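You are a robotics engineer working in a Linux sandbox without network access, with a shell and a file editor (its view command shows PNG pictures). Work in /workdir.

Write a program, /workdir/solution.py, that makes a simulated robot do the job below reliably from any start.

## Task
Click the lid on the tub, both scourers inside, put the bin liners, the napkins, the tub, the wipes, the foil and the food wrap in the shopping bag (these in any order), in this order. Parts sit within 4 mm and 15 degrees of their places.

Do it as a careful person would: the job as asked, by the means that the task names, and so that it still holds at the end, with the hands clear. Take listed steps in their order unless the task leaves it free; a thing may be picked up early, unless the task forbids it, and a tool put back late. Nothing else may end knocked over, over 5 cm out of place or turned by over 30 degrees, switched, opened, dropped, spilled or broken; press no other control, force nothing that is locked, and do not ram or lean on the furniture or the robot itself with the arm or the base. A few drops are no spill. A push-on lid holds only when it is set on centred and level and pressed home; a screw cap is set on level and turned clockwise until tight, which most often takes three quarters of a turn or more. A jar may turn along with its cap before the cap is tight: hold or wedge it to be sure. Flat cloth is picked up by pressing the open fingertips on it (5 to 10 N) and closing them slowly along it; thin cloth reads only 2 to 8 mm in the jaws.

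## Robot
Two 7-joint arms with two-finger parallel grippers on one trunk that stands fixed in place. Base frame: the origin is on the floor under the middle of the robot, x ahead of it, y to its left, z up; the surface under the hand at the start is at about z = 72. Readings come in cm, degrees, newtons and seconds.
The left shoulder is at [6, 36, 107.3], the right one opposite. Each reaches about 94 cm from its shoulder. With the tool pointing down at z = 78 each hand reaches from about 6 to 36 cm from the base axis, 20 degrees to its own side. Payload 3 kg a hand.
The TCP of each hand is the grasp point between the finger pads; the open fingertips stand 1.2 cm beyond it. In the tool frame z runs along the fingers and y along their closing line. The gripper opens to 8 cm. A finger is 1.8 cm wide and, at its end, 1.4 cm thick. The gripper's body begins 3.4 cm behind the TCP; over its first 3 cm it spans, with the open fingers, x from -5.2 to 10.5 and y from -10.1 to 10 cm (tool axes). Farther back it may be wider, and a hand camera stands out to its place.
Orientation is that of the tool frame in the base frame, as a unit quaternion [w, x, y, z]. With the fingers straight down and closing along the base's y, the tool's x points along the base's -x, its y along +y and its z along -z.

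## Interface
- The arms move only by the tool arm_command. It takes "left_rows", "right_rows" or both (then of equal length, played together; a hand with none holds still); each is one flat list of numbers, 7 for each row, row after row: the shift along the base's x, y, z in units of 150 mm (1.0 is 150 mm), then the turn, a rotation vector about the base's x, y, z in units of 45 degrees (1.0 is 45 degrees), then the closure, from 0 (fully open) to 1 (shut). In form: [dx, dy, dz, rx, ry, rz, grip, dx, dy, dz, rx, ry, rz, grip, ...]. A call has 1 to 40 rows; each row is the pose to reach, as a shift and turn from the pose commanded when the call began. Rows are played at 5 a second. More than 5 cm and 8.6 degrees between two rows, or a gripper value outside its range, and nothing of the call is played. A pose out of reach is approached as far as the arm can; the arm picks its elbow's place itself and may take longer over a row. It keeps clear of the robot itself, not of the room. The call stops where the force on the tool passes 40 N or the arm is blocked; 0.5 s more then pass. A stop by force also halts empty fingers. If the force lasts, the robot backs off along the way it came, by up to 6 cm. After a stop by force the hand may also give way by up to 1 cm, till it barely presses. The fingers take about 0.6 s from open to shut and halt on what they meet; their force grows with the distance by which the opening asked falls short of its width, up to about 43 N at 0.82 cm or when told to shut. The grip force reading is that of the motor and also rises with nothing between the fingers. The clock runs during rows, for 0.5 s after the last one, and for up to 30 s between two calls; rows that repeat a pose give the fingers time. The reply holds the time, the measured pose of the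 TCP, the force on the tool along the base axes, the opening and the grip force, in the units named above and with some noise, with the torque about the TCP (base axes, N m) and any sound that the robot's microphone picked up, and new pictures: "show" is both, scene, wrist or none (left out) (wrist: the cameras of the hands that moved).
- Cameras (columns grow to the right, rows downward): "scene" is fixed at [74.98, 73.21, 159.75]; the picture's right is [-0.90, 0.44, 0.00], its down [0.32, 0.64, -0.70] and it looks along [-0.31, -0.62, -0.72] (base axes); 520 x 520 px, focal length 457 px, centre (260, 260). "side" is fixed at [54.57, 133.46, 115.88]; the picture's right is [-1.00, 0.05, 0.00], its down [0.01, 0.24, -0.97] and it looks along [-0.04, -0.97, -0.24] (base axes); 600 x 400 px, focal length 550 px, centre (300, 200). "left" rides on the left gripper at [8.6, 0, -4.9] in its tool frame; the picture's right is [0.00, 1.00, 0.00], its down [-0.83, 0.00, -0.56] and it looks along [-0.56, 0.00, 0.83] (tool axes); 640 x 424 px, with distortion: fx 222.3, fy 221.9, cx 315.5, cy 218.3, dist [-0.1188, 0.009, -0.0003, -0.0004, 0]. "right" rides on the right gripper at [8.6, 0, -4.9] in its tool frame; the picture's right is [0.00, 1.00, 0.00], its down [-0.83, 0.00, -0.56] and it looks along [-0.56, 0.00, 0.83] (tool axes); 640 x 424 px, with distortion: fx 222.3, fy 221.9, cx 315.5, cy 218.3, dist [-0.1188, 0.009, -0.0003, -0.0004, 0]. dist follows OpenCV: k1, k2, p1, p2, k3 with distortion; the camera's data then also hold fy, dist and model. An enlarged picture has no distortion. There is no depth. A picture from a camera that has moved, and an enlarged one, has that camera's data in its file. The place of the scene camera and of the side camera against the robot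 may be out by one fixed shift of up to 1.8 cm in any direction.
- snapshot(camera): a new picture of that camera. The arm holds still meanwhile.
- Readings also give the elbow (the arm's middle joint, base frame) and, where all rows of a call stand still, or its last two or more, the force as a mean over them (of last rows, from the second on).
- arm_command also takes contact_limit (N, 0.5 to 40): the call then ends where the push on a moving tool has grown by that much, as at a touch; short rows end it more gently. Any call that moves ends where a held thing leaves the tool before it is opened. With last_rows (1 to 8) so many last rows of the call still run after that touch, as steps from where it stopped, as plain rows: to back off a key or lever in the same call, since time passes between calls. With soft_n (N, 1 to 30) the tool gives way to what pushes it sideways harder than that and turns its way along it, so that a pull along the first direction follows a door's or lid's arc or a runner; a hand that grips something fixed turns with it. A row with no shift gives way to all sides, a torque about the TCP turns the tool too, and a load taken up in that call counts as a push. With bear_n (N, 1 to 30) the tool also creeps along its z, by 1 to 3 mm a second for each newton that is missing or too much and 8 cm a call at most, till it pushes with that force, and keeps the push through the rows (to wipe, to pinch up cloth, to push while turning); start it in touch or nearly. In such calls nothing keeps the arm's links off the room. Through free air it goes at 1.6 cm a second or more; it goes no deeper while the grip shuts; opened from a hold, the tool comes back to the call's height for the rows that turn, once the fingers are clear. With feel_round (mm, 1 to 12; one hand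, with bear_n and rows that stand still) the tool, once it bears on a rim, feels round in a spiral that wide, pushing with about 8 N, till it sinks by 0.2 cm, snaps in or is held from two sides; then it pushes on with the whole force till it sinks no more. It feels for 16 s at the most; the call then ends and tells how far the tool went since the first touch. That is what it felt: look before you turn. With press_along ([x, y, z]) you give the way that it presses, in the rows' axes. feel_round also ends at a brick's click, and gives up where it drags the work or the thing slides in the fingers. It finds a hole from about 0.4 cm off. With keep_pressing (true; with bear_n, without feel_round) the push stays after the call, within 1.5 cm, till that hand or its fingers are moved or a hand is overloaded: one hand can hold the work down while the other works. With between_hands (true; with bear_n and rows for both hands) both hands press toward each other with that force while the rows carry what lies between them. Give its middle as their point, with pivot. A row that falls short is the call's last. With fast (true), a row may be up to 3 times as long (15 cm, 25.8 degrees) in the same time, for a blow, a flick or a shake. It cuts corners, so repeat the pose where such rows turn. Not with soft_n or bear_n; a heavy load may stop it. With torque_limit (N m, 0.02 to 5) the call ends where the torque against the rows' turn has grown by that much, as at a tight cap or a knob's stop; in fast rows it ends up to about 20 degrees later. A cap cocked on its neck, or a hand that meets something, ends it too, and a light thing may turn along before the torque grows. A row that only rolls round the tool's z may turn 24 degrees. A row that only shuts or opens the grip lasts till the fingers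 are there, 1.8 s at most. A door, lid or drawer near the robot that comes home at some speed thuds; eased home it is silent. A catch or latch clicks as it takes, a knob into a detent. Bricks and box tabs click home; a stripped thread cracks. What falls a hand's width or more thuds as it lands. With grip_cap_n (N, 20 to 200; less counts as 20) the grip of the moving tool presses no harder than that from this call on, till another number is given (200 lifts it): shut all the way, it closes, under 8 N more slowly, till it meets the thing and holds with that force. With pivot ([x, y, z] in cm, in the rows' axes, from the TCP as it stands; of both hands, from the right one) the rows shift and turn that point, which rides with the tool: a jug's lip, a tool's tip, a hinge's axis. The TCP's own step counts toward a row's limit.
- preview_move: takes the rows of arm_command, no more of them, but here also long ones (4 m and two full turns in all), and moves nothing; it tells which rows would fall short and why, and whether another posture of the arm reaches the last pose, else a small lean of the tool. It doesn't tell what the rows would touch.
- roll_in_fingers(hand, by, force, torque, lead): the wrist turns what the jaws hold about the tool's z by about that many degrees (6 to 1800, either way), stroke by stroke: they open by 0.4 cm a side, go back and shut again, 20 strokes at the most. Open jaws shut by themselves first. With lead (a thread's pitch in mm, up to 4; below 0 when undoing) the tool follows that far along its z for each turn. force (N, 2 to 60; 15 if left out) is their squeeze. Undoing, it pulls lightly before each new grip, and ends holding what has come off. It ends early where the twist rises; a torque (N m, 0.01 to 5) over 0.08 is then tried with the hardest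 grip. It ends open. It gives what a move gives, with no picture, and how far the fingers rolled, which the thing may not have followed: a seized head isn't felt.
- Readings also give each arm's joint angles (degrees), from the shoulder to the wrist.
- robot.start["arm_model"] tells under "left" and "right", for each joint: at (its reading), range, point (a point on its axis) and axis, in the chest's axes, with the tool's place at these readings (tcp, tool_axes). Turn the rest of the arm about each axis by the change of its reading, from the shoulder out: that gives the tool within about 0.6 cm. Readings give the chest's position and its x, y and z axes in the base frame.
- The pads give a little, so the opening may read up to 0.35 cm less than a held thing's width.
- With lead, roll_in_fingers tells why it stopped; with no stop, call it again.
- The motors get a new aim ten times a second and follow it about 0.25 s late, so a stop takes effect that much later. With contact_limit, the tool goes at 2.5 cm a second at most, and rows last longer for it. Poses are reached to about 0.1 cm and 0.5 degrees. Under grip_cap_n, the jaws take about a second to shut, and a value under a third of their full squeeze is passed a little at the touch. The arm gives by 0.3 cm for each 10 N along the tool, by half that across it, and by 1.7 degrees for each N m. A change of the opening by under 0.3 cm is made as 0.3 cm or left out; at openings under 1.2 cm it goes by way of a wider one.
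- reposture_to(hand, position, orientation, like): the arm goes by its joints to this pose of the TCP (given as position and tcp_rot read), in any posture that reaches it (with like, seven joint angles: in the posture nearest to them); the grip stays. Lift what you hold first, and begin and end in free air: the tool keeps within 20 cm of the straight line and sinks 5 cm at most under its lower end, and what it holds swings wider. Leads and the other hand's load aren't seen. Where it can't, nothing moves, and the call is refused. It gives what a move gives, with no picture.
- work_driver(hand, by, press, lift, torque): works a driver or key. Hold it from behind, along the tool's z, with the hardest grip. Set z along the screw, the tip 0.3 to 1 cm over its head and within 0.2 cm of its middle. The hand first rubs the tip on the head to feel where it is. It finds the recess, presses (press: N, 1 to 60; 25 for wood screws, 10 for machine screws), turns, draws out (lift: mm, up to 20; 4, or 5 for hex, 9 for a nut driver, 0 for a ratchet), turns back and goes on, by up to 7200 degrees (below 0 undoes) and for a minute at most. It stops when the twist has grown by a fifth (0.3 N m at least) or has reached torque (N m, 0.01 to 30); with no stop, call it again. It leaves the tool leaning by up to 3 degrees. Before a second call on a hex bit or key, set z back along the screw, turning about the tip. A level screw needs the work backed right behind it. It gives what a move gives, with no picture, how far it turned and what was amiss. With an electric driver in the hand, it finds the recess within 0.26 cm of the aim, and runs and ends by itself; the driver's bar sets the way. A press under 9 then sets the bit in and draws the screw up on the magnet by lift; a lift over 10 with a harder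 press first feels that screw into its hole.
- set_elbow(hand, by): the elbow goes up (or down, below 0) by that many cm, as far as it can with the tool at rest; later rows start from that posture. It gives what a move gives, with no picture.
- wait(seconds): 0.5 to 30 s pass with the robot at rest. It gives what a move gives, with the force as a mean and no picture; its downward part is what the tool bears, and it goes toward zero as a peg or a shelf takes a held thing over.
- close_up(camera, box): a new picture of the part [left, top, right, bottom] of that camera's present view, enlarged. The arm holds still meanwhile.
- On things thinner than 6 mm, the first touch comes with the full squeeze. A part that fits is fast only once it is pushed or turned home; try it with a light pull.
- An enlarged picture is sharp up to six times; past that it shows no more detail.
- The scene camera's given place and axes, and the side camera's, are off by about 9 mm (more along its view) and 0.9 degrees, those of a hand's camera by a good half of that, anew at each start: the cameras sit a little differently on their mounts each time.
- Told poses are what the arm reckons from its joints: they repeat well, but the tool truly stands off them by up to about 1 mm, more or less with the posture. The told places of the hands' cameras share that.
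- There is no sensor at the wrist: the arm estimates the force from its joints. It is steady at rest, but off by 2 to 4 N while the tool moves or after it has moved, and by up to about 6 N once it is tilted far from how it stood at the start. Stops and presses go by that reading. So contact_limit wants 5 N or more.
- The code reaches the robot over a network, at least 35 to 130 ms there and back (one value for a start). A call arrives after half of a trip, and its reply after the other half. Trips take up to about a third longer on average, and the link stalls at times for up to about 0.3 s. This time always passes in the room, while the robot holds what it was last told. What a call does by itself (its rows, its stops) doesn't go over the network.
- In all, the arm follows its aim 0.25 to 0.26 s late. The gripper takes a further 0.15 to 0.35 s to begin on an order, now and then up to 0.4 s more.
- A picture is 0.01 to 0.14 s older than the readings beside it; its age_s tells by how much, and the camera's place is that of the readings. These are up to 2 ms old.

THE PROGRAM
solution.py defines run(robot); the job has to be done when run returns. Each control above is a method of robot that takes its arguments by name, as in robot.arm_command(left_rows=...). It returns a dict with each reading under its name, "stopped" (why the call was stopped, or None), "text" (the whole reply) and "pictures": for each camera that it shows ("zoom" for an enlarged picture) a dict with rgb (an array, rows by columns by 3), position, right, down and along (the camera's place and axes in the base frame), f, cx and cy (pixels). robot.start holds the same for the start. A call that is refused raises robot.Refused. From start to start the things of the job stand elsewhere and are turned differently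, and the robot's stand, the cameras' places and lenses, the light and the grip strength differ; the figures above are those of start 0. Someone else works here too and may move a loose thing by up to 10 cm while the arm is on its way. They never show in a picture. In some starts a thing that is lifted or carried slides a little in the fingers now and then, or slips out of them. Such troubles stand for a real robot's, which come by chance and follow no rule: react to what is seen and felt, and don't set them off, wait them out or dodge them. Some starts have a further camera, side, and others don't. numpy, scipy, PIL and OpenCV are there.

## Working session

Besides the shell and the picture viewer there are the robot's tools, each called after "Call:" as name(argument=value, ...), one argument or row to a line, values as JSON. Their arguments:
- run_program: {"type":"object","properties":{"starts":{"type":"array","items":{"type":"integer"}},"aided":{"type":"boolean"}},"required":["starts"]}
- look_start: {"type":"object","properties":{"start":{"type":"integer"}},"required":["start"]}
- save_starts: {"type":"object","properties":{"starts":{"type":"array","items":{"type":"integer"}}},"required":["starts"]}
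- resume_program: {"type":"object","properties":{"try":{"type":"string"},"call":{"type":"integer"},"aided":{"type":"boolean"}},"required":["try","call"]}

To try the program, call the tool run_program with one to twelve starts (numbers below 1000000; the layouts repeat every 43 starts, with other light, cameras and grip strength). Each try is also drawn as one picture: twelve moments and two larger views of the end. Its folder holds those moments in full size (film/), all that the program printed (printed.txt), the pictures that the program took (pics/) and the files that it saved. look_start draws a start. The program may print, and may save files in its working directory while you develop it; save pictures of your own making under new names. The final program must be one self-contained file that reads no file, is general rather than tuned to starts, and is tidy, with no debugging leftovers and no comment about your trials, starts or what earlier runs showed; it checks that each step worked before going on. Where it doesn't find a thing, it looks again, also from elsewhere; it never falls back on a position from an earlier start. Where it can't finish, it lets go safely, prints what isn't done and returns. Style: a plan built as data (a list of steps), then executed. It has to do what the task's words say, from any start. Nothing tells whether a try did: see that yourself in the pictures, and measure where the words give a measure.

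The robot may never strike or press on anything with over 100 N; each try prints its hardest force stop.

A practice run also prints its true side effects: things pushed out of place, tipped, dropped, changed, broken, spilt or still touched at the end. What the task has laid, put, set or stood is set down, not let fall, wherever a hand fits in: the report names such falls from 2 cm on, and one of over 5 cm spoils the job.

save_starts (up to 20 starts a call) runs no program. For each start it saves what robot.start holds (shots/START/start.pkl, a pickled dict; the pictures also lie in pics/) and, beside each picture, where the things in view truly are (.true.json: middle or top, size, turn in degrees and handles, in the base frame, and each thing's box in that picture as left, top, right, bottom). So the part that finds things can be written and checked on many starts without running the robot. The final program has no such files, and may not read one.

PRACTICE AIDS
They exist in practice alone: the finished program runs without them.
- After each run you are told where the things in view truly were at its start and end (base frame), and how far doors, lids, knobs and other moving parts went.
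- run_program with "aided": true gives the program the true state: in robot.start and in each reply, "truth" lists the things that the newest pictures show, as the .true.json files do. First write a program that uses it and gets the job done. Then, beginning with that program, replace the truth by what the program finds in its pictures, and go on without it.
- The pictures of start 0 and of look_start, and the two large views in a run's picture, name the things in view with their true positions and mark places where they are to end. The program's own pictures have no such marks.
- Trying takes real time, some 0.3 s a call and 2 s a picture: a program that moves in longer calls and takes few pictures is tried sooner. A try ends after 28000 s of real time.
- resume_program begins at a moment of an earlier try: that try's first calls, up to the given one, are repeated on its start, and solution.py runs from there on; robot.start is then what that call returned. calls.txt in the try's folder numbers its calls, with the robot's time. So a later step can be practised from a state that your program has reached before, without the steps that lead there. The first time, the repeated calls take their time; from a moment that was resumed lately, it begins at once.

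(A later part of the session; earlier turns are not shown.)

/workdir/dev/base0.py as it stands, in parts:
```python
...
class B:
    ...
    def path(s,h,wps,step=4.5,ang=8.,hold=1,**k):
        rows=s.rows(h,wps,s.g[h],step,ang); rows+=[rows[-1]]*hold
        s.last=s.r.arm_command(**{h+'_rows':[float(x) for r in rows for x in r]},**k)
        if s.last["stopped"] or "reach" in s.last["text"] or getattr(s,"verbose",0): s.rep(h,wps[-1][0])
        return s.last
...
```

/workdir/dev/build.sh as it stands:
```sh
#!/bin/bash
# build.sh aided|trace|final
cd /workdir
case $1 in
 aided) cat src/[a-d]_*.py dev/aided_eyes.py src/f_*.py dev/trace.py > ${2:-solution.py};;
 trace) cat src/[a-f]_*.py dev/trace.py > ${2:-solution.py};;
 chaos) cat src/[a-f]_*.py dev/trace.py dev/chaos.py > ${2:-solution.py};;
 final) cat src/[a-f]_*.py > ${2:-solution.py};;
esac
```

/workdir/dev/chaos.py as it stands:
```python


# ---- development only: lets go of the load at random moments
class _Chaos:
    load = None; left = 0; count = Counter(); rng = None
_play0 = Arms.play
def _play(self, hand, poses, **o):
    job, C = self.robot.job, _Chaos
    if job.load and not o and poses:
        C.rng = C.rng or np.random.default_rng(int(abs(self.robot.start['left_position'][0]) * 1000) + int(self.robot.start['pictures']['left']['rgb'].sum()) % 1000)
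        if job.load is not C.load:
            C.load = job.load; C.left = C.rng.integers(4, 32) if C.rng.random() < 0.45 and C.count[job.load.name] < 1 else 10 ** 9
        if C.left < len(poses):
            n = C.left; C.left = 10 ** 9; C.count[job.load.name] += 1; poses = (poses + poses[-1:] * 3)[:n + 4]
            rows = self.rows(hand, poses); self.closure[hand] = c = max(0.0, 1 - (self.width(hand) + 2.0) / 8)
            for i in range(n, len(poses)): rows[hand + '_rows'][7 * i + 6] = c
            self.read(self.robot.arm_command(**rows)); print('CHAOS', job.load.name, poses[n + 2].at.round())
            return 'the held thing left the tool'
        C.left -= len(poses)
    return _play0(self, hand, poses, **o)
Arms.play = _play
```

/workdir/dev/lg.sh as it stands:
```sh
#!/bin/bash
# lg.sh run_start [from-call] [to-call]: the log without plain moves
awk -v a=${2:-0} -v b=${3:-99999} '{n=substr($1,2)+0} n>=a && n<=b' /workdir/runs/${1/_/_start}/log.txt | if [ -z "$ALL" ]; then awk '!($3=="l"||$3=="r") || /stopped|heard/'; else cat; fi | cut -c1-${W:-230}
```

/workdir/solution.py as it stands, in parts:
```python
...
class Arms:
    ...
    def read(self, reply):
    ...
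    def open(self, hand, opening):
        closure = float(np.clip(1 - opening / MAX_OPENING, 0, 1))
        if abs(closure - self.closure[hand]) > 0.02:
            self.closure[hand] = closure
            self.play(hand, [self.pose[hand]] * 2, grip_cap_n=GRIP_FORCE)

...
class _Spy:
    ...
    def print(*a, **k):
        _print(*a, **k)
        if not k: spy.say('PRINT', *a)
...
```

Call:
resume_program(
  try="075_start81",
  call=298,
  aided=true,
)

```text
start 81: the program crashed; ended at 418 s after 3 calls; force stops 0; side effects: shop foil is still touched; picture: runs/080_start81/film.png
truly, at the start (base frame, cm): tub middle [43.1, 12.1, 73.0], turned 23.0 degrees; steel scourer middle [57.8, 3.0, 73.7], turned 45.0 degrees; steel scourer middle [30.3, 13.7, 73.7], turned -59.0 degrees; tub lid middle [56.5, 27.0, 73.4], turned 38.0 degrees; bin liners middle [77.0, 5.7, 74.6], turned -172.0 degrees; shopping bag middle [42.4, -14.0, 79.2]; napkins middle [71.2, -36.4, 74.1], turned 43.0 degrees; wipes middle [53.4, -60.5, 73.6], turned 73.0 degrees; foil middle [29.8, -49.8, 74.1], turned -93.0 degrees; food wrap middle [43.1, -44.5, 74.1], turned -146.0 degrees
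truly, at the end (base frame, cm): tub middle [42.9, 11.9, 73.0], turned 57.0 degrees; steel scourer middle [41.6, 9.8, 74.1], turned 44.0 degrees; steel scourer middle [44.3, 14.0, 74.1], turned -64.0 degrees; tub lid middle [42.9, 11.9, 74.9], turned 57.0 degrees; bin liners middle [38.7, -6.0, 74.6], turned -46.0 degrees; shopping bag middle [41.7, -13.9, 79.3]; napkins middle [71.2, -36.4, 74.1], turned 43.0 degrees; wipes middle [53.4, -60.5, 73.6], turned 73.0 degrees; foil middle [41.0, -45.8, 102.1], turned 0.0 degrees; food wrap middle [42.4, -21.0, 74.1], turned -51.0 degrees
Traceback (most recent call last):
  File "solution.py", line 2080, in run
    _run(spy)
    ~~~~^^^^^
  File "solution.py", line 2109, in _run
    drop_rolled(); t=truth(); print(t); c=vec(*t['centre']); yaw=nearest_turn(t['yaw'],0,180)
    ~~~~~~~~~~~^^
  File "solution.py", line 2107, in drop_rolled
    arms.go(hand, Pose(vec(x,y+6,102),0,0,0)); arms.go(hand, Pose(vec(x+4,y+4,102),0,0,97)); arms.go(hand, Pose(vec(x+4,y+4,85.5),0,0,97)); arms.open(hand,8.0); arms.go(hand, Pose(vec(x+4,y-1,85.5),0,0,97)); arms.go(hand, Pose(vec(x+4,y-1,100),0,0,97)); arms.go(hand, Pose(vec(x+4,y+4,100),0,0,0))
                                                                                             ~~~~~~~^^^^^^^^^^^^^^^^^^^^^^^^^^^^^^^^^^^^^^
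  File "solution.py", line 909, in go
    stopped = self.move(hand, *poses, step=step)
  File "solution.py", line 905, in move
    return self.play(hand, path, **options)
           ~~~~~~~~~^^^^^^^^^^^^^^^^^^^^^^^
  File "solution.py", line 881, in play
    self.read(self.robot.arm_command(**self.rows(hand, poses[:batch]), **options))
              ~~~~~~~~~~~~~~~~~~~~~~^^^^^^^^^^^^^^^^^^^^^^^^^^^^^^^^^^^^^^^^^^^^^
  File "solution.py", line 2013, in call
    try: r = f(**k)
             ~^^^^^
Refused: row 2 steps farther than a row can; nothing moved
```

```bash
cd /workdir; sed -i 's/,0,0,97)/,0,0,88)/g; s/85\.5/84.5/g' /tmp/tum.txt; python3 dev/resume.py 075_81 288 "WANT=80
$(cat /tmp/tum.txt)"
```

```text
resume at 288 put_in_bag ['foil'] load None
```

Call:
resume_program(
  try="075_start81",
  call=298,
  aided=true,
)

```text
start 81: the program ran to its end; ended at 646 s after 183 calls; force stops 0; side effects: none; picture: runs/081_start81/film.png
truly, at the start (base frame, cm): tub middle [43.1, 12.1, 73.0], turned 23.0 degrees; steel scourer middle [57.8, 3.0, 73.7], turned 45.0 degrees; steel scourer middle [30.3, 13.7, 73.7], turned -59.0 degrees; tub lid middle [56.5, 27.0, 73.4], turned 38.0 degrees; bin liners middle [77.0, 5.7, 74.6], turned -172.0 degrees; shopping bag middle [42.4, -14.0, 79.2]; napkins middle [71.2, -36.4, 74.1], turned 43.0 degrees; wipes middle [53.4, -60.5, 73.6], turned 73.0 degrees; foil middle [29.8, -49.8, 74.1], turned -93.0 degrees; food wrap middle [43.1, -44.5, 74.1], turned -146.0 degrees
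truly, at the end (base frame, cm): tub middle [43.7, -15.2, 81.0], turned -142.0 degrees; steel scourer middle [45.6, -13.9, 82.2], turned -153.0 degrees; steel scourer middle [41.8, -17.0, 81.9], turned 98.0 degrees; tub lid middle [43.8, -15.4, 82.8], turned -142.0 degrees; bin liners middle [38.7, -6.0, 74.6], turned -46.0 degrees; shopping bag middle [41.7, -13.9, 79.3]; napkins middle [45.4, -10.9, 78.3]; wipes middle [42.1, -18.8, 77.8]; foil middle [41.3, -13.3, 74.1], turned 43.0 degrees; food wrap middle [42.4, -21.0, 74.2], turned -51.0 degrees
{'name': 'foil', 'centre': [40.9, -39.3, 74.1], 'size': [21.5, 4.2, 4.2], 'yaw': 0.0, 'tilt': 90, 'foot_top_z': [72.0, 76.2]}
Done.
end 645.8
```

```bash
cd /workdir; dev/lg.sh 081_81 0 70 | cut -c1-200; python3 dev/resume.py 075_81 288 "WANT=170
$(cat /tmp/tum.txt)"
```

```text
#8 t=427.2 PRINT {'name': 'foil', 'centre': [40.9, -39.3, 74.1], 'size': [21.5, 4.2, 4.2], 'yaw': 0.0, 'tilt': 90, 'foot_top_z': [72.0, 76.2]}
#8 t=427.2 ===== fold_handle_out []
#9 t=427.2 viewpoint 0.0s right [ 43.3 -13.9 112.1] y0 p0 r0
#11 t=429.7 seen 1.0s napkins (71.2,-36.6,42) d0.43 e0.17; @food wr (42.2,-21.3,39) d0.24 e0.34; bag (41.6,-14.3,-0) d0.30 e0.67  droop [] 
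#11 t=429.7 ===== put_in_bag ['foil']
#12 t=429.7 viewpoint 0.0s right [ 29.5 -47.  105.1] y-0 p0 r0
#14 t=433.6 seen 1.1s wipes (53.0,-60.5,162) d0.34 e0.38; foil (40.8,-39.7,180) d0.34 e0.36   
#14 t=433.6 transfer 2.5s foil None
#15 t=433.6 viewpoint 0.0s right [ 44.9 -39.7  97.1] y0 p0 r0
#17 t=439.3 seen 0.4s napkins (71.3,-36.6,41) d0.43 e0.24; wipes (53.0,-60.6,162) d0.34 e0.37; foil (40.9,-39.4,180) d0.22 e0.11   
#17 t=439.3 free_spots 1.9s foil ['left', 'right'] 80
#19 t=439.3 transfer 16.0s foil right c6.5 [ 40.9 -39.7  75.6] y-24 p34 r12 o8.0 0.0 step[-0.3 -0.7]
#21 t=459.9 seen 0.4s    
#23 t=459.9 transfer 1.6s foil right c6.4 [ 40.8 -39.7  75.6] y-24 p34 r12 o8.0 0.0 step[-0.3 -0.7]
#25 t=464.0 seen 0.1s foil (40.9,-39.4,180) d0.16 e0.07   
#27 t=464.0 transfer 1.3s foil right c6.4 [ 40.9 -39.7  75.6] y-24 p34 r12 o8.0 0.0 step[-0.3 -0.7]
#30 t=467.5 LASTLOOK foil | merit 0.95 seen 0.85 doubt 0.20 shift 0.10
#35 t=476.2 placement 0.6s foil right c0.3 [ 39.5 -43.8  75.6] y-30 p34 r0 o6.8 0.0 step[0. 0.]
#37 t=478.0 seen 0.0s    
#38 t=478.0 placement 0.5s foil right c0.3 [ 39.5 -43.8  75.6] y-30 p34 r0 o6.8 0.0 step[0. 0.]
#45 t=487.9 seen 0.1s foil (39.3,-43.8,152) d0.17 e0.04   
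#47 t=487.9 transfer 0.2s foil right c0.8 [ 39.3 -43.8  75.3] y-28 p0 r0 o6.8 0.0 step[0. 0.]
#49 t=490.2 seen 0.4s foil (39.3,-43.8,152) d0.16 e0.05   
#51 t=490.2 transfer 0.0s foil right c0.7 [ 39.3 -43.8  75.3] y-28 p0 r0 o6.8 0.0 step[0. 0.]
#54 t=492.8 LASTLOOK foil | merit 0.74 seen 0.93 doubt 0.18 shift 0.02
#59 t=500.8 placement 0.0s foil right c0.7 [ 41.6 -13.5  75.6] y42 p0 r0 o4.9 0.0 step[-0.  -0.2]
#62 t=505.6 seen 0.3s    
#63 t=505.6 placement 0.0s foil right c0.5 [ 41.6 -13.5  75.6] y42 p0 r0 o4.9 0.0 step[-0.  -0.2]
#66 t=512.4 r 10 [41.54, -13.46, 75.29] F [1.5, 3.0, 4.1] w 4.1 ff 19.7 q [24, 24, 5, 149, -15, 8, 2] {'contact_limit': 8} stopped in row 10 (right hand): the force on the tool changed by as much as w
resume at 288 put_in_bag ['foil'] load None
```

Call:
resume_program(
  try="075_start81",
  call=298,
  aided=true,
)

```text
start 81: the program crashed; ended at 507 s after 50 calls; force stops 0; side effects: shop foil was dropped, not set down; foil was let fall 8 cm into its place; picture: runs/082_start81/film.png
truly, at the start (base frame, cm): tub middle [43.1, 12.1, 73.0], turned 23.0 degrees; steel scourer middle [57.8, 3.0, 73.7], turned 45.0 degrees; steel scourer middle [30.3, 13.7, 73.7], turned -59.0 degrees; tub lid middle [56.5, 27.0, 73.4], turned 38.0 degrees; bin liners middle [77.0, 5.7, 74.6], turned -172.0 degrees; shopping bag middle [42.4, -14.0, 79.2]; napkins middle [71.2, -36.4, 74.1], turned 43.0 degrees; wipes middle [53.4, -60.5, 73.6], turned 73.0 degrees; foil middle [29.8, -49.8, 74.1], turned -93.0 degrees; food wrap middle [43.1, -44.5, 74.1], turned -146.0 degrees
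truly, at the end (base frame, cm): 
{'name': 'foil', 'centre': [41.3, -42.3, 74.1], 'size': [21.5, 4.2, 4.2], 'yaw': -5.0, 'tilt': 0, 'foot_top_z': [72.0, 76.2]}
{'name': 'foil', 'centre': [40.6, -42.6, 74.1], 'size': [21.5, 4.2, 4.2], 'yaw': -2.0, 'tilt': 0, 'foot_top_z': [72.0, 76.2]}
{'name': 'foil', 'centre': [40.9, -39.3, 74.1], 'size': [21.5, 4.2, 4.2], 'yaw': 0.0, 'tilt': 90, 'foot_top_z': [72.0, 76.2]}
[]
Traceback (most recent call last):
  File "solution.py", line 2080, in run
    _run(spy)
    ~~~~^^^^^
  File "solution.py", line 2109, in _run
    drop_rolled(); t=truth(); print(t); c=vec(*t['centre']); yaw=nearest_turn(t['yaw'],0,180)
                                               ~^^^^^^^^^^
TypeError: list indices must be integers or slices, not str
```

```bash
cd /workdir; ls runs/082_start81/pics | tail -4; tail -5 runs/082_start81/calls.txt | cut -c1-200; tail -8 runs/082_start81/log.txt | cut -c1-200; cp $(ls runs/082_start81/pics/*_right.png | tail -1) /tmp/a.png
```

```text
379_right.json
379_right.png
394_right.json
394_right.png
344 500.9 s arm_command
345 502.1 s arm_command
346 503.7 s arm_command
347 507.1 s arm_command
348 507.1 s snapshot
#43 t=494.6 r 3 [37.01, -45.02, 101.96] F [0.2, 0.5, 0.1] w 4.13 ff 18.4 q [-10, -38, -6, 162, -5, 56, -12] 
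#44 t=498.0 r 14 [41.05, -47.06, 101.99] F [-2.3, 3.5, -2.6] w 4.13 ff 18.5 q [-2, 17, -44, 130, 54, 122, -69] 
#45 t=499.6 r 5 [41.0, -46.93, 84.51] F [-0.9, 3.4, -0.5] w 4.13 ff 17.7 q [-8, 45, -36, 122, 60, 118, -88] 
#46 t=500.9 r 2 [41.02, -46.93, 84.52] F [-1.0, 2.9, -0.1] w 7.99 ff 0.1 q [-8, 45, -36, 122, 60, 118, -88] 
#47 t=502.1 r 3 [40.97, -52.03, 84.46] F [-1.6, 3.5, -1.1] w 7.99 ff 0.0 q [-14, 49, -36, 115, 57, 122, -87] 
#48 t=503.7 r 5 [41.02, -51.93, 100.05] F [-0.5, 2.7, -1.0] w 7.99 ff 0.1 q [-7, 27, -45, 122, 53, 127, -74] 
#49 t=507.1 r 14 [41.01, -47.06, 99.99] F [-0.2, 0.3, 2.3] w 7.99 ff 0.0 q [1, -28, -19, 157, -12, 50, -9] 
#50 t=507.1 PRINT []
```

View /tmp/a.png

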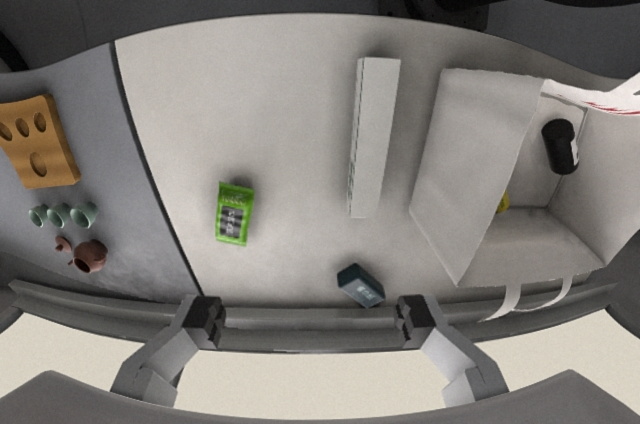

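```bash
cd /workdir; python3 dev/resume.py 075_81 288 "w.lose('foil',KINDS['foil'].at(38,-47,0)); w.drooping=None" "bag the foil"
```

```text
resume at 288 put_in_bag ['foil'] load None
```

Call:
resume_program(
  try="082_start81",
  call=348,
  aided=true,
)

```text
start 81: the program ran to its end; ended at 636 s after 91 calls; force stops 1, the hardest at 40 N; side effects: none; picture: runs/083_start81/film.png
truly, at the start (base frame, cm): tub middle [43.1, 12.1, 73.0], turned 23.0 degrees; steel scourer middle [57.8, 3.0, 73.7], turned 45.0 degrees; steel scourer middle [30.3, 13.7, 73.7], turned -59.0 degrees; tub lid middle [56.5, 27.0, 73.4], turned 38.0 degrees; bin liners middle [77.0, 5.7, 74.6], turned -172.0 degrees; shopping bag middle [42.4, -14.0, 79.2]; napkins middle [71.2, -36.4, 74.1], turned 43.0 degrees; wipes middle [53.4, -60.5, 73.6], turned 73.0 degrees; foil middle [29.8, -49.8, 74.1], turned -93.0 degrees; food wrap middle [43.1, -44.5, 74.1], turned -146.0 degrees
truly, at the end (base frame, cm): tub middle [42.9, 11.9, 73.0], turned 57.0 degrees; steel scourer middle [41.6, 9.8, 74.1], turned 44.0 degrees; steel scourer middle [44.3, 14.0, 74.1], turned -64.0 degrees; tub lid middle [42.9, 11.9, 74.9], turned 57.0 degrees; bin liners middle [38.7, -6.0, 74.6], turned -46.0 degrees; shopping bag middle [41.7, -13.9, 79.3]; napkins middle [71.2, -36.4, 74.1], turned 43.0 degrees; wipes middle [53.4, -60.5, 73.6], turned 73.0 degrees; foil middle [41.4, -13.5, 74.1], turned 42.0 degrees; food wrap middle [42.4, -21.0, 74.1], turned -51.0 degrees
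Setback: the right hand stopped: stopped in row 3 (right hand): the held thing left the tool; the commanded pose is now the measured one
Done.
end 635.6
```

```bash
cd /workdir; dev/lg.sh 083_81 0 90 | cut -c1-250
```

```text
#0 t=0 ===== fold_handle_out []
#1 t=0 viewpoint 0.0s right [ 43.3 -13.9 112.1] y0 p0 r0
#3 t=508.1 seen 1.1s napkins (71.2,-36.6,41) d0.43 e0.16; bag (41.6,-14.3,-0) d0.30 e0.67  droop [] 
#3 t=508.1 ===== put_in_bag ['foil']
#4 t=508.1 viewpoint 0.0s right [ 29.5 -47.  105.1] y-0 p0 r0
#6 t=512.1 seen 1.2s wipes (53.0,-60.5,163) d0.34 e0.40; foil (40.6,-39.2,181) d0.34 e0.37   
#6 t=512.1 transfer 1.9s foil None
#7 t=512.1 viewpoint 0.0s right [ 44.7 -39.2  97.1] y-0 p0 r0
#9 t=518.0 seen 0.4s napkins (71.3,-36.6,41) d0.43 e0.26; wipes (53.0,-60.6,163) d0.34 e0.38; foil (40.7,-39.0,181) d0.22 e0.16   
#9 t=518.0 free_spots 1.9s foil ['left', 'right'] 80
#11 t=518.0 transfer 17.0s foil right c8.2 [ 40.7 -39.3  75.6] y-23 p34 r12 o8.0 0.0 step[-0.3 -0.7]
#13 t=540.5 seen 0.5s    
#15 t=540.5 transfer 1.6s foil right c8.1 [ 40.7 -39.3  75.6] y-23 p34 r12 o8.0 0.0 step[-0.3 -0.7]
#17 t=544.5 seen 0.1s foil (40.8,-39.0,181) d0.16 e0.07   
#19 t=544.5 transfer 1.4s foil right c8.4 [ 40.8 -39.3  75.6] y-23 p34 r12 o8.0 0.0 step[-0.3 -0.7]
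#22 t=548.1 LASTLOOK foil | merit 0.97 seen 0.83 doubt 0.21 shift 0.09
#27 t=556.8 placement 0.6s foil right c0.4 [ 39.5 -43.8  75.6] y-30 p34 r0 o6.8 0.0 step[0. 0.]
#29 t=558.8 seen 0.0s    
#30 t=558.8 placement 0.5s foil right c0.3 [ 39.5 -43.8  75.6] y-30 p34 r0 o6.8 0.0 step[0. 0.]
#37 t=569.4 seen 0.1s foil (39.5,-43.9,152) d0.19 e0.11   
#39 t=569.4 transfer 0.2s foil right c0.8 [ 39.5 -43.9  75.3] y-28 p0 r0 o6.8 0.0 step[0. 0.]
#41 t=571.7 seen 0.4s foil (39.5,-43.8,152) d0.16 e0.10   
#43 t=571.7 transfer 0.0s foil right c0.7 [ 39.5 -43.8  75.3] y-28 p0 r0 o6.8 0.0 step[0. 0.]
#46 t=574.4 LASTLOOK foil | merit 0.75 seen 0.93 doubt 0.18 shift 0.02
#50 t=582.2 r 3 [39.46, -43.92, 82.53] F [2.6, 0.0, 2.6] w 3.55 ff 0.1 q [14, 1, -27, 166, 1, 13, 14]  stopped in row 3 (right hand): the held thing left the tool; the commanded pose is now the measured one
#50 t=582.2 PRINT Setback: the right hand stopped: stopped in row 3 (right hand): the held thing left the tool; the commanded pose is now the measured one
#50 t=582.2 ===== recover []
#54 t=586.9 seen 2.7s foil (39.4,-44.0,151) d0.24 e0.08   
#54 t=586.9 ===== fold_handle_out []
#55 t=586.9 viewpoint 0.0s right [ 43.2 -15.2 112.1] y-30 p0 r0
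#57 t=592.1 seen 0.2s napkins (71.2,-36.7,41) d0.43 e0.32; bag (41.4,-14.1,-0) d0.30 e0.49  droop [] 
#57 t=592.1 ===== put_in_bag ['foil']
#59 t=592.1 transfer 0.2s foil right c1.0 [ 39.3 -44.   75.3] y-29 p0 r0 o6.8 0.0 step[0. 0.]
#61 t=595.3 seen 0.2s    
#63 t=595.3 transfer 0.0s foil right c0.9 [ 39.4 -43.9  75.3] y-29 p0 r0 o6.8 0.0 step[0. 0.]
#65 t=597.5 seen 0.3s foil (39.4,-43.9,151) d0.16 e0.06   
#67 t=597.5 transfer 0.0s foil right c0.8 [ 39.4 -43.9  75.3] y-29 p0 r0 o6.8 0.0 step[0. 0.]
#75 t=609.1 placement 0.0s foil right c0.8 [ 41.4 -13.3  75.6] y42 p0 r0 o4.9 0.0 step[0. 0.]
#78 t=614.0 seen 0.3s    
#79 t=614.0 placement 0.0s foil right c0.6 [ 41.4 -13.3  75.6] y42 p0 r0 o4.9 0.0 step[0. 0.]
#82 t=620.8 r 10 [41.44, -13.42, 75.4] F [-0.4, -1.4, 3.0] w 4.13 ff 19.7 q [43, 24, -7, 149, 20, 8, -24] {'contact_limit': 8} stopped in row 10 (right hand): the force on the tool changed by as much as was asked; the commanded po
#87 t=626.3 seen 3.5s @food wr (42.3,-21.2,39) d0.23 e0.21; @bin lin (38.7,-6.2,43) d0.24 e0.23; @foil (41.5,-13.6,41) d0.24 e0.15   
#88 t=626.3 viewpoint 0.0s right [ 43.  -13.2 112.1] y30 p0 r0
#90 t=631.6 seen 0.5s napkins (71.2,-36.8,41) d0.43 e0.40; @foil (41.5,-13.7,41) d0.24 e0.21; bag (41.6,-14.2,-0) d0.30 e0.66  droop [] 
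#90 t=631.6 ===== withdraw []
```

```bash
cd /workdir; ALL=1 dev/lg.sh 083_81 22 56 | grep " r " | cut -c1-250; grep -n "stop" runs/083_start81/calls.txt | head; grep -n "stop" runs/072_start90123/calls.txt | head
```

```text
#23 t=551.2 r 12 [40.77, -39.27, 75.56] F [0.2, 0.2, 0.5] w 7.97 ff 0.0 q [4, 26, -14, 140, 30, 52, -17] {'contact_limit': 8}
#24 t=554.0 r 4 [40.83, -39.31, 75.67] F [-0.3, 2.1, 3.9] w 4.51 ff 18.8 q [4, 26, -14, 140, 29, 52, -17] 
#25 t=555.6 r 3 [40.46, -39.91, 78.92] F [0.5, 3.7, -2.5] w 4.39 ff 19.0 q [4, 20, -16, 142, 26, 55, -15] 
#26 t=556.8 r 3 [40.31, -40.1, 82.78] F [-1.9, 1.4, -1.5] w 4.39 ff 18.4 q [4, 14, -17, 143, 22, 60, -12] 
#28 t=558.8 r 4 [39.56, -43.73, 82.78] F [0.4, 1.3, -1.3] w 4.39 ff 19.3 q [5, 13, -21, 143, 14, 58, 2] 
#31 t=560.2 r 1 [39.5, -43.81, 82.8] F [1.2, 1.3, -3.1] w 4.39 ff 18.4 q [5, 14, -21, 143, 14, 59, 3] 
#32 t=562.0 r 6 [39.51, -43.71, 77.13] F [-0.4, 1.6, -3.0] w 4.39 ff 18.6 q [6, 24, -20, 141, 20, 53, -2] 
#33 t=564.7 r 8 [39.55, -43.81, 75.57] F [-0.9, 2.0, 3.3] w 4.18 ff 18.7 q [5, 26, -19, 140, 22, 51, -4] {'contact_limit': 8}
#34 t=566.9 r 2 [39.55, -43.81, 75.58] F [0.0, 2.1, -0.2] w 6.77 ff 0.1 q [5, 26, -19, 140, 22, 51, -4] 
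#35 t=568.3 r 4 [39.47, -43.76, 79.1] F [1.2, 0.1, -0.6] w 6.77 ff 0.2 q [6, 20, -21, 142, 18, 55, -1] 
#36 t=569.4 r 3 [39.55, -43.8, 82.78] F [1.9, 2.7, 0.2] w 6.77 ff 0.1 q [7, 14, -22, 143, 15, 59, 2] 
#40 t=571.7 r 6 [39.47, -43.86, 82.5] F [2.2, 1.4, 0.9] w 6.77 ff 0.1 q [11, 1, -23, 166, 2, 14, 14] 
#44 t=573.2 r 1 [39.55, -43.92, 82.52] F [0.2, 1.0, 1.7] w 6.77 ff 0.1 q [10, 1, -23, 166, 4, 13, 12] 
#45 t=574.4 r 3 [39.46, -43.84, 78.87] F [0.3, 2.2, 2.7] w 6.77 ff 0.1 q [5, 11, -13, 164, 21, 7, 0] 
#47 t=577.5 r 12 [39.46, -43.84, 75.26] F [-0.3, 1.2, 1.3] w 6.77 ff 0.0 q [-6, 19, 0, 161, 28, 0, -6] {'contact_limit': 8}
#48 t=579.9 r 4 [39.46, -43.85, 75.28] F [0.2, 0.4, 2.1] w 4.1 ff 19.5 q [-7, 19, 0, 161, 28, 0, -6] 
#49 t=581.1 r 3 [39.47, -43.8, 78.91] F [0.0, 1.7, 0.3] w 4.1 ff 19.8 q [6, 10, -13, 164, 22, 6, 0] 
#50 t=582.2 r 3 [39.46, -43.92, 82.53] F [2.6, 0.0, 2.6] w 3.55 ff 0.1 q [14, 1, -27, 166, 1, 13, 14]  stopped in row 3 (right hand): the held thing left the tool; the commanded pose is now the measured one
#51 t=583.7 r 2 [39.47, -43.88, 82.52] F [2.7, 0.1, 2.5] w 6.84 ff 0.0 q [14, 1, -26, 166, 2, 13, 14] 
#52 t=585.5 r 6 [39.47, -43.91, 98.06] F [1.5, -0.2, -0.2] w 6.84 ff 0.0 q [7, -31, -21, 162, -15, 48, 26] 
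#53 t=586.9 r 2 [39.47, -43.9, 98.04] F [1.5, -0.3, -0.3] w 7.99 ff 0.0 q [7, -31, -21, 162, -15, 48, 26] 
#56 t=592.1 r 9 [43.22, -15.13, 112.02] F [0.6, 1.5, 2.3] w 7.99 ff 0.0 q [24, -23, 4, 135, 2, 68, 57] 
```

```bash
cd /workdir; python3 - <<'E'
import glob,re,os,collections
C=collections.defaultdict(list)
for d in sorted(glob.glob('runs/0[5-7]*')):
    if not os.path.exists(d+'/log.txt'): continue
    src=open(d+'/solution.py').read()
    if 'CHAOS' in src or '_S = _pickle' in src: continue
    t=open(d+'/log.txt').read(); n=int(d.split('start')[1])
    sh=re.findall(r'shove \S+ (.*?) (?:left|right) c',t); fs=re.findall(r'free_spots \S+ (.*?) [\[(]',t)
    C[n%43].append((len(sh),len(fs),t.count('Setback')))
for k in sorted(C): print(k,C[k])
E
```

```text
0 [(0, 0, 1), (0, 0, 1)]
1 [(0, 0, 0), (0, 1, 1)]
2 [(0, 1, 0), (0, 1, 0)]
3 [(0, 2, 1), (0, 1, 2), (0, 1, 0)]
4 [(0, 0, 0), (0, 0, 0), (0, 0, 0)]
5 [(0, 1, 0), (0, 1, 1)]
6 [(0, 0, 0), (0, 0, 1)]
7 [(0, 0, 2), (0, 0, 0)]
8 [(0, 1, 1), (0, 0, 0)]
9 [(0, 3, 0), (0, 3, 1)]
10 [(0, 1, 0), (0, 2, 1), (0, 0, 0), (0, 0, 0), (0, 0, 0), (0, 1, 1)]
11 [(0, 1, 0), (0, 1, 0), (0, 0, 0)]
12 [(0, 1, 1), (0, 1, 1), (0, 1, 1)]
13 [(0, 1, 0), (0, 1, 1), (0, 1, 0), (0, 1, 0)]
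14 [(0, 2, 0), (0, 3, 0), (0, 2, 0)]
15 [(0, 2, 0), (0, 1, 0), (0, 1, 0)]
16 [(1, 3, 2), (1, 3, 0), (0, 0, 0)]
17 [(1, 4, 0), (1, 3, 1), (0, 0, 0), (0, 0, 0)]
18 [(0, 0, 0), (0, 0, 0), (0, 0, 0)]
19 [(0, 1, 0), (0, 0, 0)]
20 [(0, 1, 1), (0, 1, 0)]
21 [(0, 2, 1), (0, 1, 1)]
22 [(0, 0, 2), (0, 0, 0)]
23 [(0, 1, 5), (0, 1, 0)]
24 [(1, 2, 1), (0, 1, 0), (0, 1, 1)]
25 [(0, 0, 0)]
26 [(0, 1, 0), (0, 2, 1), (0, 1, 0)]
27 [(0, 0, 0), (1, 2, 1)]
28 [(0, 0, 0)]
29 [(0, 1, 0)]
38 [(0, 6, 5), (1, 3, 1), (1, 8, 6), (2, 5, 2), (1, 3, 2), (2, 9, 6), (1, 2, 0), (1, 2, 2), (1, 2, 0)]
```

```bash
cd /workdir; dev/build.sh trace; cp -r src /tmp/src_084
```

```text
(no output)
```

Call:
run_program(
  starts=[231,232,239,242,219,224,229,238,250,256,245,248],
  aided=true,
)

```text
start 231: the program ran to its end; ended at 587 s after 417 calls; force stops 0; side effects: none; picture: runs/084_start231/film.png
truly, at the start (base frame, cm): tub middle [53.8, 9.1, 73.0], turned -77.0 degrees; steel scourer middle [72.7, -3.3, 73.7], turned 98.0 degrees; steel scourer middle [55.5, -5.7, 73.7], turned -105.0 degrees; tub lid middle [41.1, 11.7, 73.4], turned -25.0 degrees; bin liners middle [46.5, -8.1, 74.6], turned -85.0 degrees; shopping bag middle [47.5, -29.0, 79.2]; napkins middle [59.1, -52.3, 74.1], turned 38.0 degrees; wipes middle [57.6, -66.7, 73.6], turned -67.0 degrees; foil middle [36.6, -70.0, 74.1], turned -77.0 degrees; food wrap middle [46.5, -60.3, 74.1], turned 178.0 degrees
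truly, at the end (base frame, cm): tub middle [48.6, -30.0, 81.1], turned -139.0 degrees; steel scourer middle [50.5, -28.7, 82.2], turned 52.0 degrees; steel scourer middle [46.8, -31.9, 82.0], turned -127.0 degrees; tub lid middle [48.7, -30.2, 82.9], turned -139.0 degrees; bin liners middle [43.8, -21.1, 74.6], turned -46.0 degrees; shopping bag middle [46.7, -28.9, 79.3]; napkins middle [50.5, -26.7, 78.2]; wipes middle [47.3, -34.1, 77.8]; foil middle [46.5, -28.1, 74.2], turned -137.0 degrees; food wrap middle [47.6, -36.5, 74.2], turned 128.0 degrees
Done.
end 587.3

start 232: the program ran to its end; ended at 609 s after 411 calls; force stops 0; side effects: none; picture: runs/084_start232/film.png
truly, at the start (base frame, cm): tub middle [42.0, -23.0, 73.0], turned 10.0 degrees; steel scourer middle [31.4, -20.7, 73.7], turned 47.0 degrees; steel scourer middle [37.2, -9.9, 73.7], turned -94.0 degrees; tub lid middle [55.8, -1.2, 73.4], turned -158.0 degrees; bin liners middle [60.7, -11.9, 74.6], turned -65.0 degrees; shopping bag middle [42.4, -44.0, 79.2]; napkins middle [60.5, -58.9, 74.1], turned 86.0 degrees; wipes middle [56.4, -87.8, 73.6], turned 146.0 degrees; foil middle [31.9, -82.9, 74.1], turned 90.0 degrees; food wrap middle [38.5, -72.6, 74.1], turned -178.0 degrees
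truly, at the end (base frame, cm): tub middle [43.8, -45.1, 81.1], turned 44.0 degrees; steel scourer middle [45.5, -43.7, 82.3], turned 146.0 degrees; steel scourer middle [42.0, -47.1, 81.9], turned -79.0 degrees; tub lid middle [43.8, -45.3, 82.9], turned -136.0 degrees; bin liners middle [39.8, -36.9, 74.6], turned -45.0 degrees; shopping bag middle [42.0, -44.3, 79.3]; napkins middle [45.9, -41.6, 78.3]; wipes middle [42.7, -48.2, 77.8]; foil middle [40.9, -42.5, 74.2], turned 43.0 degrees; food wrap middle [42.3, -49.8, 74.2], turned -51.0 degrees
Done.
end 608.8

start 239: the program ran to its end; ended at 480 s after 354 calls; force stops 0; side effects: none; picture: runs/084_start239/film.png
truly, at the start (base frame, cm): tub middle [56.2, 23.3, 73.0], turned -16.0 degrees; steel scourer middle [66.6, 26.8, 73.7], turned -32.0 degrees; steel scourer middle [36.3, 16.7, 73.7], turned -53.0 degrees; tub lid middle [59.8, 44.8, 73.4], turned 52.0 degrees; bin liners middle [75.2, 16.1, 74.6], turned -142.0 degrees; shopping bag middle [52.4, -4.0, 79.2]; napkins middle [71.8, -29.1, 74.1], turned 126.0 degrees; wipes middle [83.6, -37.3, 73.6], turned 168.0 degrees; foil middle [43.0, -32.8, 74.1], turned -89.0 degrees; food wrap middle [51.0, -36.2, 74.1], turned 176.0 degrees
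truly, at the end (base frame, cm): tub middle [53.3, -4.7, 81.1], turned 39.0 degrees; steel scourer middle [55.3, -3.4, 82.2], turned 37.0 degrees; steel scourer middle [51.6, -6.5, 82.0], turned -15.0 degrees; tub lid middle [53.4, -4.9, 82.9], turned 40.0 degrees; bin liners middle [48.2, 4.8, 74.6], turned 134.0 degrees; shopping bag middle [51.7, -3.9, 79.3]; napkins middle [55.9, -0.8, 78.2]; wipes middle [52.4, -8.6, 77.9]; foil middle [51.4, -2.2, 74.1], turned -138.0 degrees; food wrap middle [52.0, -10.6, 74.2], turned 129.0 degrees
Done.
end 479.8

start 242: the program ran to its end; ended at 513 s after 386 calls; force stops 0; side effects: none; picture: runs/084_start242/film.png
truly, at the start (base frame, cm): tub middle [48.2, -8.0, 73.0], turned -165.0 degrees; steel scourer middle [63.5, 1.9, 73.7], turned 56.0 degrees; steel scourer middle [34.9, 6.2, 73.7], turned 170.0 degrees; tub lid middle [44.7, 8.9, 73.4], turned 79.0 degrees; bin liners middle [79.1, -10.8, 74.6], turned -62.0 degrees; shopping bag middle [47.5, -29.0, 79.2]; napkins middle [79.0, -39.9, 74.1], turned 33.0 degrees; wipes middle [59.2, -66.0, 73.6], turned 95.0 degrees; foil middle [37.2, -63.1, 74.1], turned 85.0 degrees; food wrap middle [45.5, -62.7, 74.1], turned -176.0 degrees
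truly, at the end (base frame, cm): tub middle [45.8, -30.6, 80.9], turned 47.0 degrees; steel scourer middle [44.1, -32.6, 81.7], turned 13.0 degrees; steel scourer middle [47.3, -29.0, 82.2], turned 128.0 degrees; tub lid middle [45.8, -30.8, 82.7], turned 47.0 degrees; bin liners middle [44.7, -21.5, 74.6], turned -46.0 degrees; shopping bag middle [46.4, -28.7, 79.3]; napkins middle [50.9, -26.2, 78.3]; wipes middle [47.2, -33.4, 77.8]; foil middle [46.5, -27.9, 74.1], turned 41.0 degrees; food wrap middle [47.0, -35.7, 74.2], turned 129.0 degrees
Done.
end 513.1

start 219: the program ran to its end; ended at 516 s after 385 calls; force stops 0; side effects: none; picture: runs/084_start219/film.png
truly, at the start (base frame, cm): tub middle [55.8, 50.6, 73.0], turned -84.0 degrees; steel scourer middle [49.6, 40.9, 73.7], turned 81.0 degrees; steel scourer middle [62.9, 31.6, 73.7], turned 46.0 degrees; tub lid middle [75.4, 38.5, 73.4], turned 140.0 degrees; bin liners middle [89.0, 30.6, 74.6], turned -171.0 degrees; shopping bag middle [62.4, 6.0, 79.2]; napkins middle [70.4, -21.5, 74.1], turned -71.0 degrees; wipes middle [81.6, -22.3, 73.6], turned 168.0 degrees; foil middle [51.3, -33.9, 74.1], turned -91.0 degrees; food wrap middle [57.8, -30.5, 74.1], turned 1.0 degrees
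truly, at the end (base frame, cm): tub middle [63.2, 4.5, 81.1], turned 38.0 degrees; steel scourer middle [65.2, 5.8, 82.3], turned 118.0 degrees; steel scourer middle [61.2, 2.8, 81.9], turned 169.0 degrees; tub lid middle [63.2, 4.3, 82.8], turned -142.0 degrees; bin liners middle [59.4, 13.4, 74.6], turned -47.0 degrees; shopping bag middle [61.7, 6.0, 79.3]; napkins middle [66.6, 8.2, 78.3]; wipes middle [62.1, 2.0, 77.8]; foil middle [61.0, 7.8, 74.1], turned -139.0 degrees; food wrap middle [61.7, 0.2, 74.2], turned 129.0 degrees
Setback: there is no way into the bag for the napkins in this grip
Done.
end 516.4

start 224: the program ran to its end; ended at 576 s after 441 calls; force stops 0; side effects: none; picture: runs/084_start224/film.png
truly, at the start (base frame, cm): tub middle [59.1, 35.0, 73.0], turned 86.0 degrees; steel scourer middle [50.5, 34.7, 73.7], turned 117.0 degrees; steel scourer middle [73.4, 34.6, 73.7], turned 67.0 degrees; tub lid middle [79.2, 24.3, 73.4], turned 144.0 degrees; bin liners middle [62.4, 54.9, 74.6], turned 70.0 degrees; shopping bag middle [62.4, 6.0, 79.2]; napkins middle [89.2, -13.8, 74.1], turned -95.0 degrees; wipes middle [67.0, -30.4, 73.6], turned 85.0 degrees; foil middle [61.7, -18.8, 74.1], turned 1.0 degrees; food wrap middle [68.4, -41.2, 74.1], turned 98.0 degrees
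truly, at the end (base frame, cm): tub middle [63.7, 4.9, 81.1], turned -139.0 degrees; steel scourer middle [61.9, 3.1, 82.0], turned -17.0 degrees; steel scourer middle [65.6, 6.3, 82.2], turned 16.0 degrees; tub lid middle [63.8, 4.8, 82.9], turned 41.0 degrees; bin liners middle [57.3, 15.5, 74.6], turned 135.0 degrees; shopping bag middle [61.7, 6.1, 79.3]; napkins middle [65.6, 9.5, 78.3]; wipes middle [62.3, 1.6, 77.8]; foil middle [61.5, 7.3, 74.1], turned 39.0 degrees; food wrap middle [62.7, -0.9, 74.2], turned 129.0 degrees
Done.
end 575.8

start 229: the program ran to its end; ended at 580 s after 450 calls; force stops 0; side effects: none; picture: runs/084_start229/film.png
truly, at the start (base frame, cm): tub middle [69.6, 9.3, 73.0], turned 56.0 degrees; steel scourer middle [49.3, 32.4, 73.7], turned -153.0 degrees; steel scourer middle [40.4, 15.7, 73.7], turned 147.0 degrees; tub lid middle [68.8, 24.9, 73.4], turned -34.0 degrees; bin liners middle [47.9, 22.5, 74.6], turned -2.0 degrees; shopping bag middle [52.4, -4.0, 79.2]; napkins middle [72.3, -21.6, 74.1], turned -153.0 degrees; wipes middle [68.7, -40.5, 73.6], turned 156.0 degrees; foil middle [43.0, -40.5, 74.1], turned -81.0 degrees; food wrap middle [50.8, -37.7, 74.1], turned -180.0 degrees
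truly, at the end (base frame, cm): tub middle [53.9, -5.3, 81.0], turned -141.0 degrees; steel scourer middle [52.1, -7.1, 81.9], turned 5.0 degrees; steel scourer middle [55.9, -4.0, 82.1], turned -152.0 degrees; tub lid middle [54.0, -5.4, 82.9], turned 39.0 degrees; bin liners middle [47.8, 5.1, 74.6], turned 135.0 degrees; shopping bag middle [51.7, -4.0, 79.3]; napkins middle [55.1, -0.8, 78.3]; wipes middle [52.5, -8.7, 77.8]; foil middle [51.4, -3.0, 74.2], turned 43.0 degrees; food wrap middle [52.3, -11.4, 74.2], turned 129.0 degrees
Done.
end 580.1

start 238: the program ran to its end; ended at 487 s after 367 calls; force stops 0; side effects: none; picture: runs/084_start238/film.png
truly, at the start (base frame, cm): tub middle [60.9, 13.7, 73.0], turned 13.0 degrees; steel scourer middle [32.9, 30.2, 73.7], turned 38.0 degrees; steel scourer middle [45.1, 26.0, 73.7], turned -34.0 degrees; tub lid middle [62.0, 32.0, 73.4], turned -145.0 degrees; bin liners middle [68.6, 0.9, 74.6], turned -28.0 degrees; shopping bag middle [47.4, -9.0, 79.2]; napkins middle [62.6, -32.3, 74.1], turned -144.0 degrees; wipes middle [61.0, -52.8, 73.6], turned -8.0 degrees; foil middle [35.8, -36.6, 74.1], turned -92.0 degrees; food wrap middle [43.7, -40.8, 74.1], turned -172.0 degrees
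truly, at the end (base frame, cm): tub middle [48.8, -9.6, 81.0], turned -141.0 degrees; steel scourer middle [50.8, -8.3, 82.2], turned -107.0 degrees; steel scourer middle [47.1, -11.4, 81.9], turned -174.0 degrees; tub lid middle [48.9, -9.8, 82.8], turned 40.0 degrees; bin liners middle [43.8, -0.9, 74.6], turned -45.0 degrees; shopping bag middle [46.7, -9.0, 79.3]; napkins middle [50.5, -5.6, 78.3]; wipes middle [47.0, -13.5, 77.8]; foil middle [46.6, -8.0, 74.2], turned -137.0 degrees; food wrap middle [47.3, -16.1, 74.2], turned -52.0 degrees
Done.
end 486.7

start 250: the program ran to its end; ended at 531 s after 412 calls; force stops 0; side effects: none; picture: runs/084_start250/film.png
truly, at the start (base frame, cm): tub middle [59.9, 22.5, 73.0], turned 25.0 degrees; steel scourer middle [48.8, 27.0, 73.7], turned 130.0 degrees; steel scourer middle [76.3, 42.5, 73.7], turned 133.0 degrees; tub lid middle [63.7, 42.7, 73.4], turned -148.0 degrees; bin liners middle [73.5, 28.4, 74.6], turned 130.0 degrees; shopping bag middle [57.4, 1.0, 79.2]; napkins middle [59.7, -23.3, 74.1], turned -35.0 degrees; wipes middle [79.5, -44.2, 73.6], turned 66.0 degrees; foil middle [46.4, -31.3, 74.1], turned -82.0 degrees; food wrap middle [62.2, -43.2, 74.1], turned -16.0 degrees
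truly, at the end (base frame, cm): tub middle [59.1, 0.6, 81.1], turned 38.0 degrees; steel scourer middle [57.2, -1.1, 82.0], turned 148.0 degrees; steel scourer middle [61.0, 1.9, 82.3], turned -131.0 degrees; tub lid middle [59.1, 0.4, 82.9], turned -142.0 degrees; bin liners middle [54.2, 9.2, 74.6], turned -46.0 degrees; shopping bag middle [56.8, 1.1, 79.3]; napkins middle [61.2, 4.4, 78.3]; wipes middle [57.6, -4.0, 77.9]; foil middle [56.6, 1.4, 74.2], turned 43.0 degrees; food wrap middle [57.1, -6.0, 74.2], turned -52.0 degrees
Setback: the right hand stopped: stopped in row 4 (right hand): the held thing left the tool; the commanded pose is now the measured one
Setback: the wipes slipped out
Done.
end 531.1

start 256: the program ran to its end; ended at 520 s after 401 calls; force stops 0; side effects: none; picture: runs/084_start256/film.png
truly, at the start (base frame, cm): tub middle [71.1, 22.3, 73.0], turned 65.0 degrees; steel scourer middle [57.9, 43.4, 73.7], turned -118.0 degrees; steel scourer middle [40.8, 40.4, 73.7], turned 74.0 degrees; tub lid middle [75.0, 40.7, 73.4], turned 76.0 degrees; bin liners middle [49.1, 34.4, 74.6], turned -9.0 degrees; shopping bag middle [52.4, 6.0, 79.2]; napkins middle [67.2, -19.5, 74.1], turned -163.0 degrees; wipes middle [62.0, -41.3, 73.6], turned -5.0 degrees; foil middle [42.2, -23.1, 74.1], turned -91.0 degrees; food wrap middle [52.2, -25.7, 74.1], turned -168.0 degrees
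truly, at the end (base frame, cm): tub middle [53.5, 5.3, 81.0], turned -140.0 degrees; steel scourer middle [55.3, 6.6, 82.2], turned 74.0 degrees; steel scourer middle [51.6, 3.5, 81.9], turned 164.0 degrees; tub lid middle [53.5, 5.1, 82.8], turned -140.0 degrees; bin liners middle [48.6, 14.0, 74.6], turned -47.0 degrees; shopping bag middle [51.7, 6.1, 79.3]; napkins middle [55.6, 9.6, 78.3]; wipes middle [51.8, 1.4, 77.8]; foil middle [51.8, 7.4, 74.2], turned -138.0 degrees; food wrap middle [51.0, -1.5, 74.2], turned -52.0 degrees
Setback: the place of the foil has changed
Done.
end 519.8

start 245: the program ran to its end; ended at 536 s after 380 calls; force stops 0; side effects: none; picture: runs/084_start245/film.png
truly, at the start (base frame, cm): tub middle [51.7, -1.6, 73.0], turned 8.0 degrees; steel scourer middle [47.1, 9.3, 73.7], turned -84.0 degrees; steel scourer middle [49.3, 22.5, 73.7], turned -108.0 degrees; tub lid middle [59.4, 17.8, 73.4], turned -9.0 degrees; bin liners middle [79.7, -10.6, 74.6], turned 95.0 degrees; shopping bag middle [52.4, -24.0, 79.2]; napkins middle [83.2, -39.8, 74.1], turned 166.0 degrees; wipes middle [73.3, -68.4, 73.6], turned -36.0 degrees; foil middle [43.1, -56.4, 74.1], turned -97.0 degrees; food wrap middle [60.6, -54.3, 74.1], turned -175.0 degrees
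truly, at the end (base frame, cm): tub middle [53.9, -24.9, 81.1], turned -140.0 degrees; steel scourer middle [55.8, -23.6, 82.2], turned 74.0 degrees; steel scourer middle [52.1, -26.7, 82.0], turned 82.0 degrees; tub lid middle [54.0, -25.1, 83.0], turned -140.0 degrees; bin liners middle [48.1, -15.1, 74.6], turned 133.0 degrees; shopping bag middle [51.7, -24.0, 79.3]; napkins middle [55.5, -21.4, 78.3]; wipes middle [52.3, -28.9, 77.8]; foil middle [51.6, -23.0, 74.2], turned -140.0 degrees; food wrap middle [52.3, -31.3, 74.2], turned 129.0 degrees
Done.
end 535.5

start 248: the program ran to its end; ended at 468 s after 353 calls; force stops 0; side effects: none; picture: runs/084_start248/film.png
truly, at the start (base frame, cm): tub middle [38.2, 4.9, 73.0], turned 119.0 degrees; steel scourer middle [52.1, 9.5, 73.7], turned -3.0 degrees; steel scourer middle [37.9, 16.7, 73.7], turned -94.0 degrees; tub lid middle [71.3, 5.7, 73.4], turned 80.0 degrees; bin liners middle [71.2, -8.8, 74.6], turned 49.0 degrees; shopping bag middle [47.4, -19.0, 79.2]; napkins middle [52.6, -47.7, 74.1], turned -139.0 degrees; wipes middle [52.2, -70.3, 73.6], turned -176.0 degrees; foil middle [35.5, -48.0, 74.1], turned -87.0 degrees; food wrap middle [42.5, -62.7, 74.1], turned -1.0 degrees
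truly, at the end (base frame, cm): tub middle [48.8, -19.7, 81.0], turned -140.0 degrees; steel scourer middle [50.7, -18.4, 82.2], turned 96.0 degrees; steel scourer middle [47.0, -21.5, 81.9], turned -55.0 degrees; tub lid middle [48.9, -19.9, 82.8], turned -140.0 degrees; bin liners middle [43.4, -10.3, 74.6], turned -44.0 degrees; shopping bag middle [46.7, -18.9, 79.3]; napkins middle [50.4, -15.5, 78.3]; wipes middle [47.3, -23.4, 77.8]; foil middle [46.4, -17.7, 74.2], turned -139.0 degrees; food wrap middle [47.4, -26.4, 74.2], turned -51.0 degrees
Setback: the fingers met something over the lid
Done.
end 468.1
```

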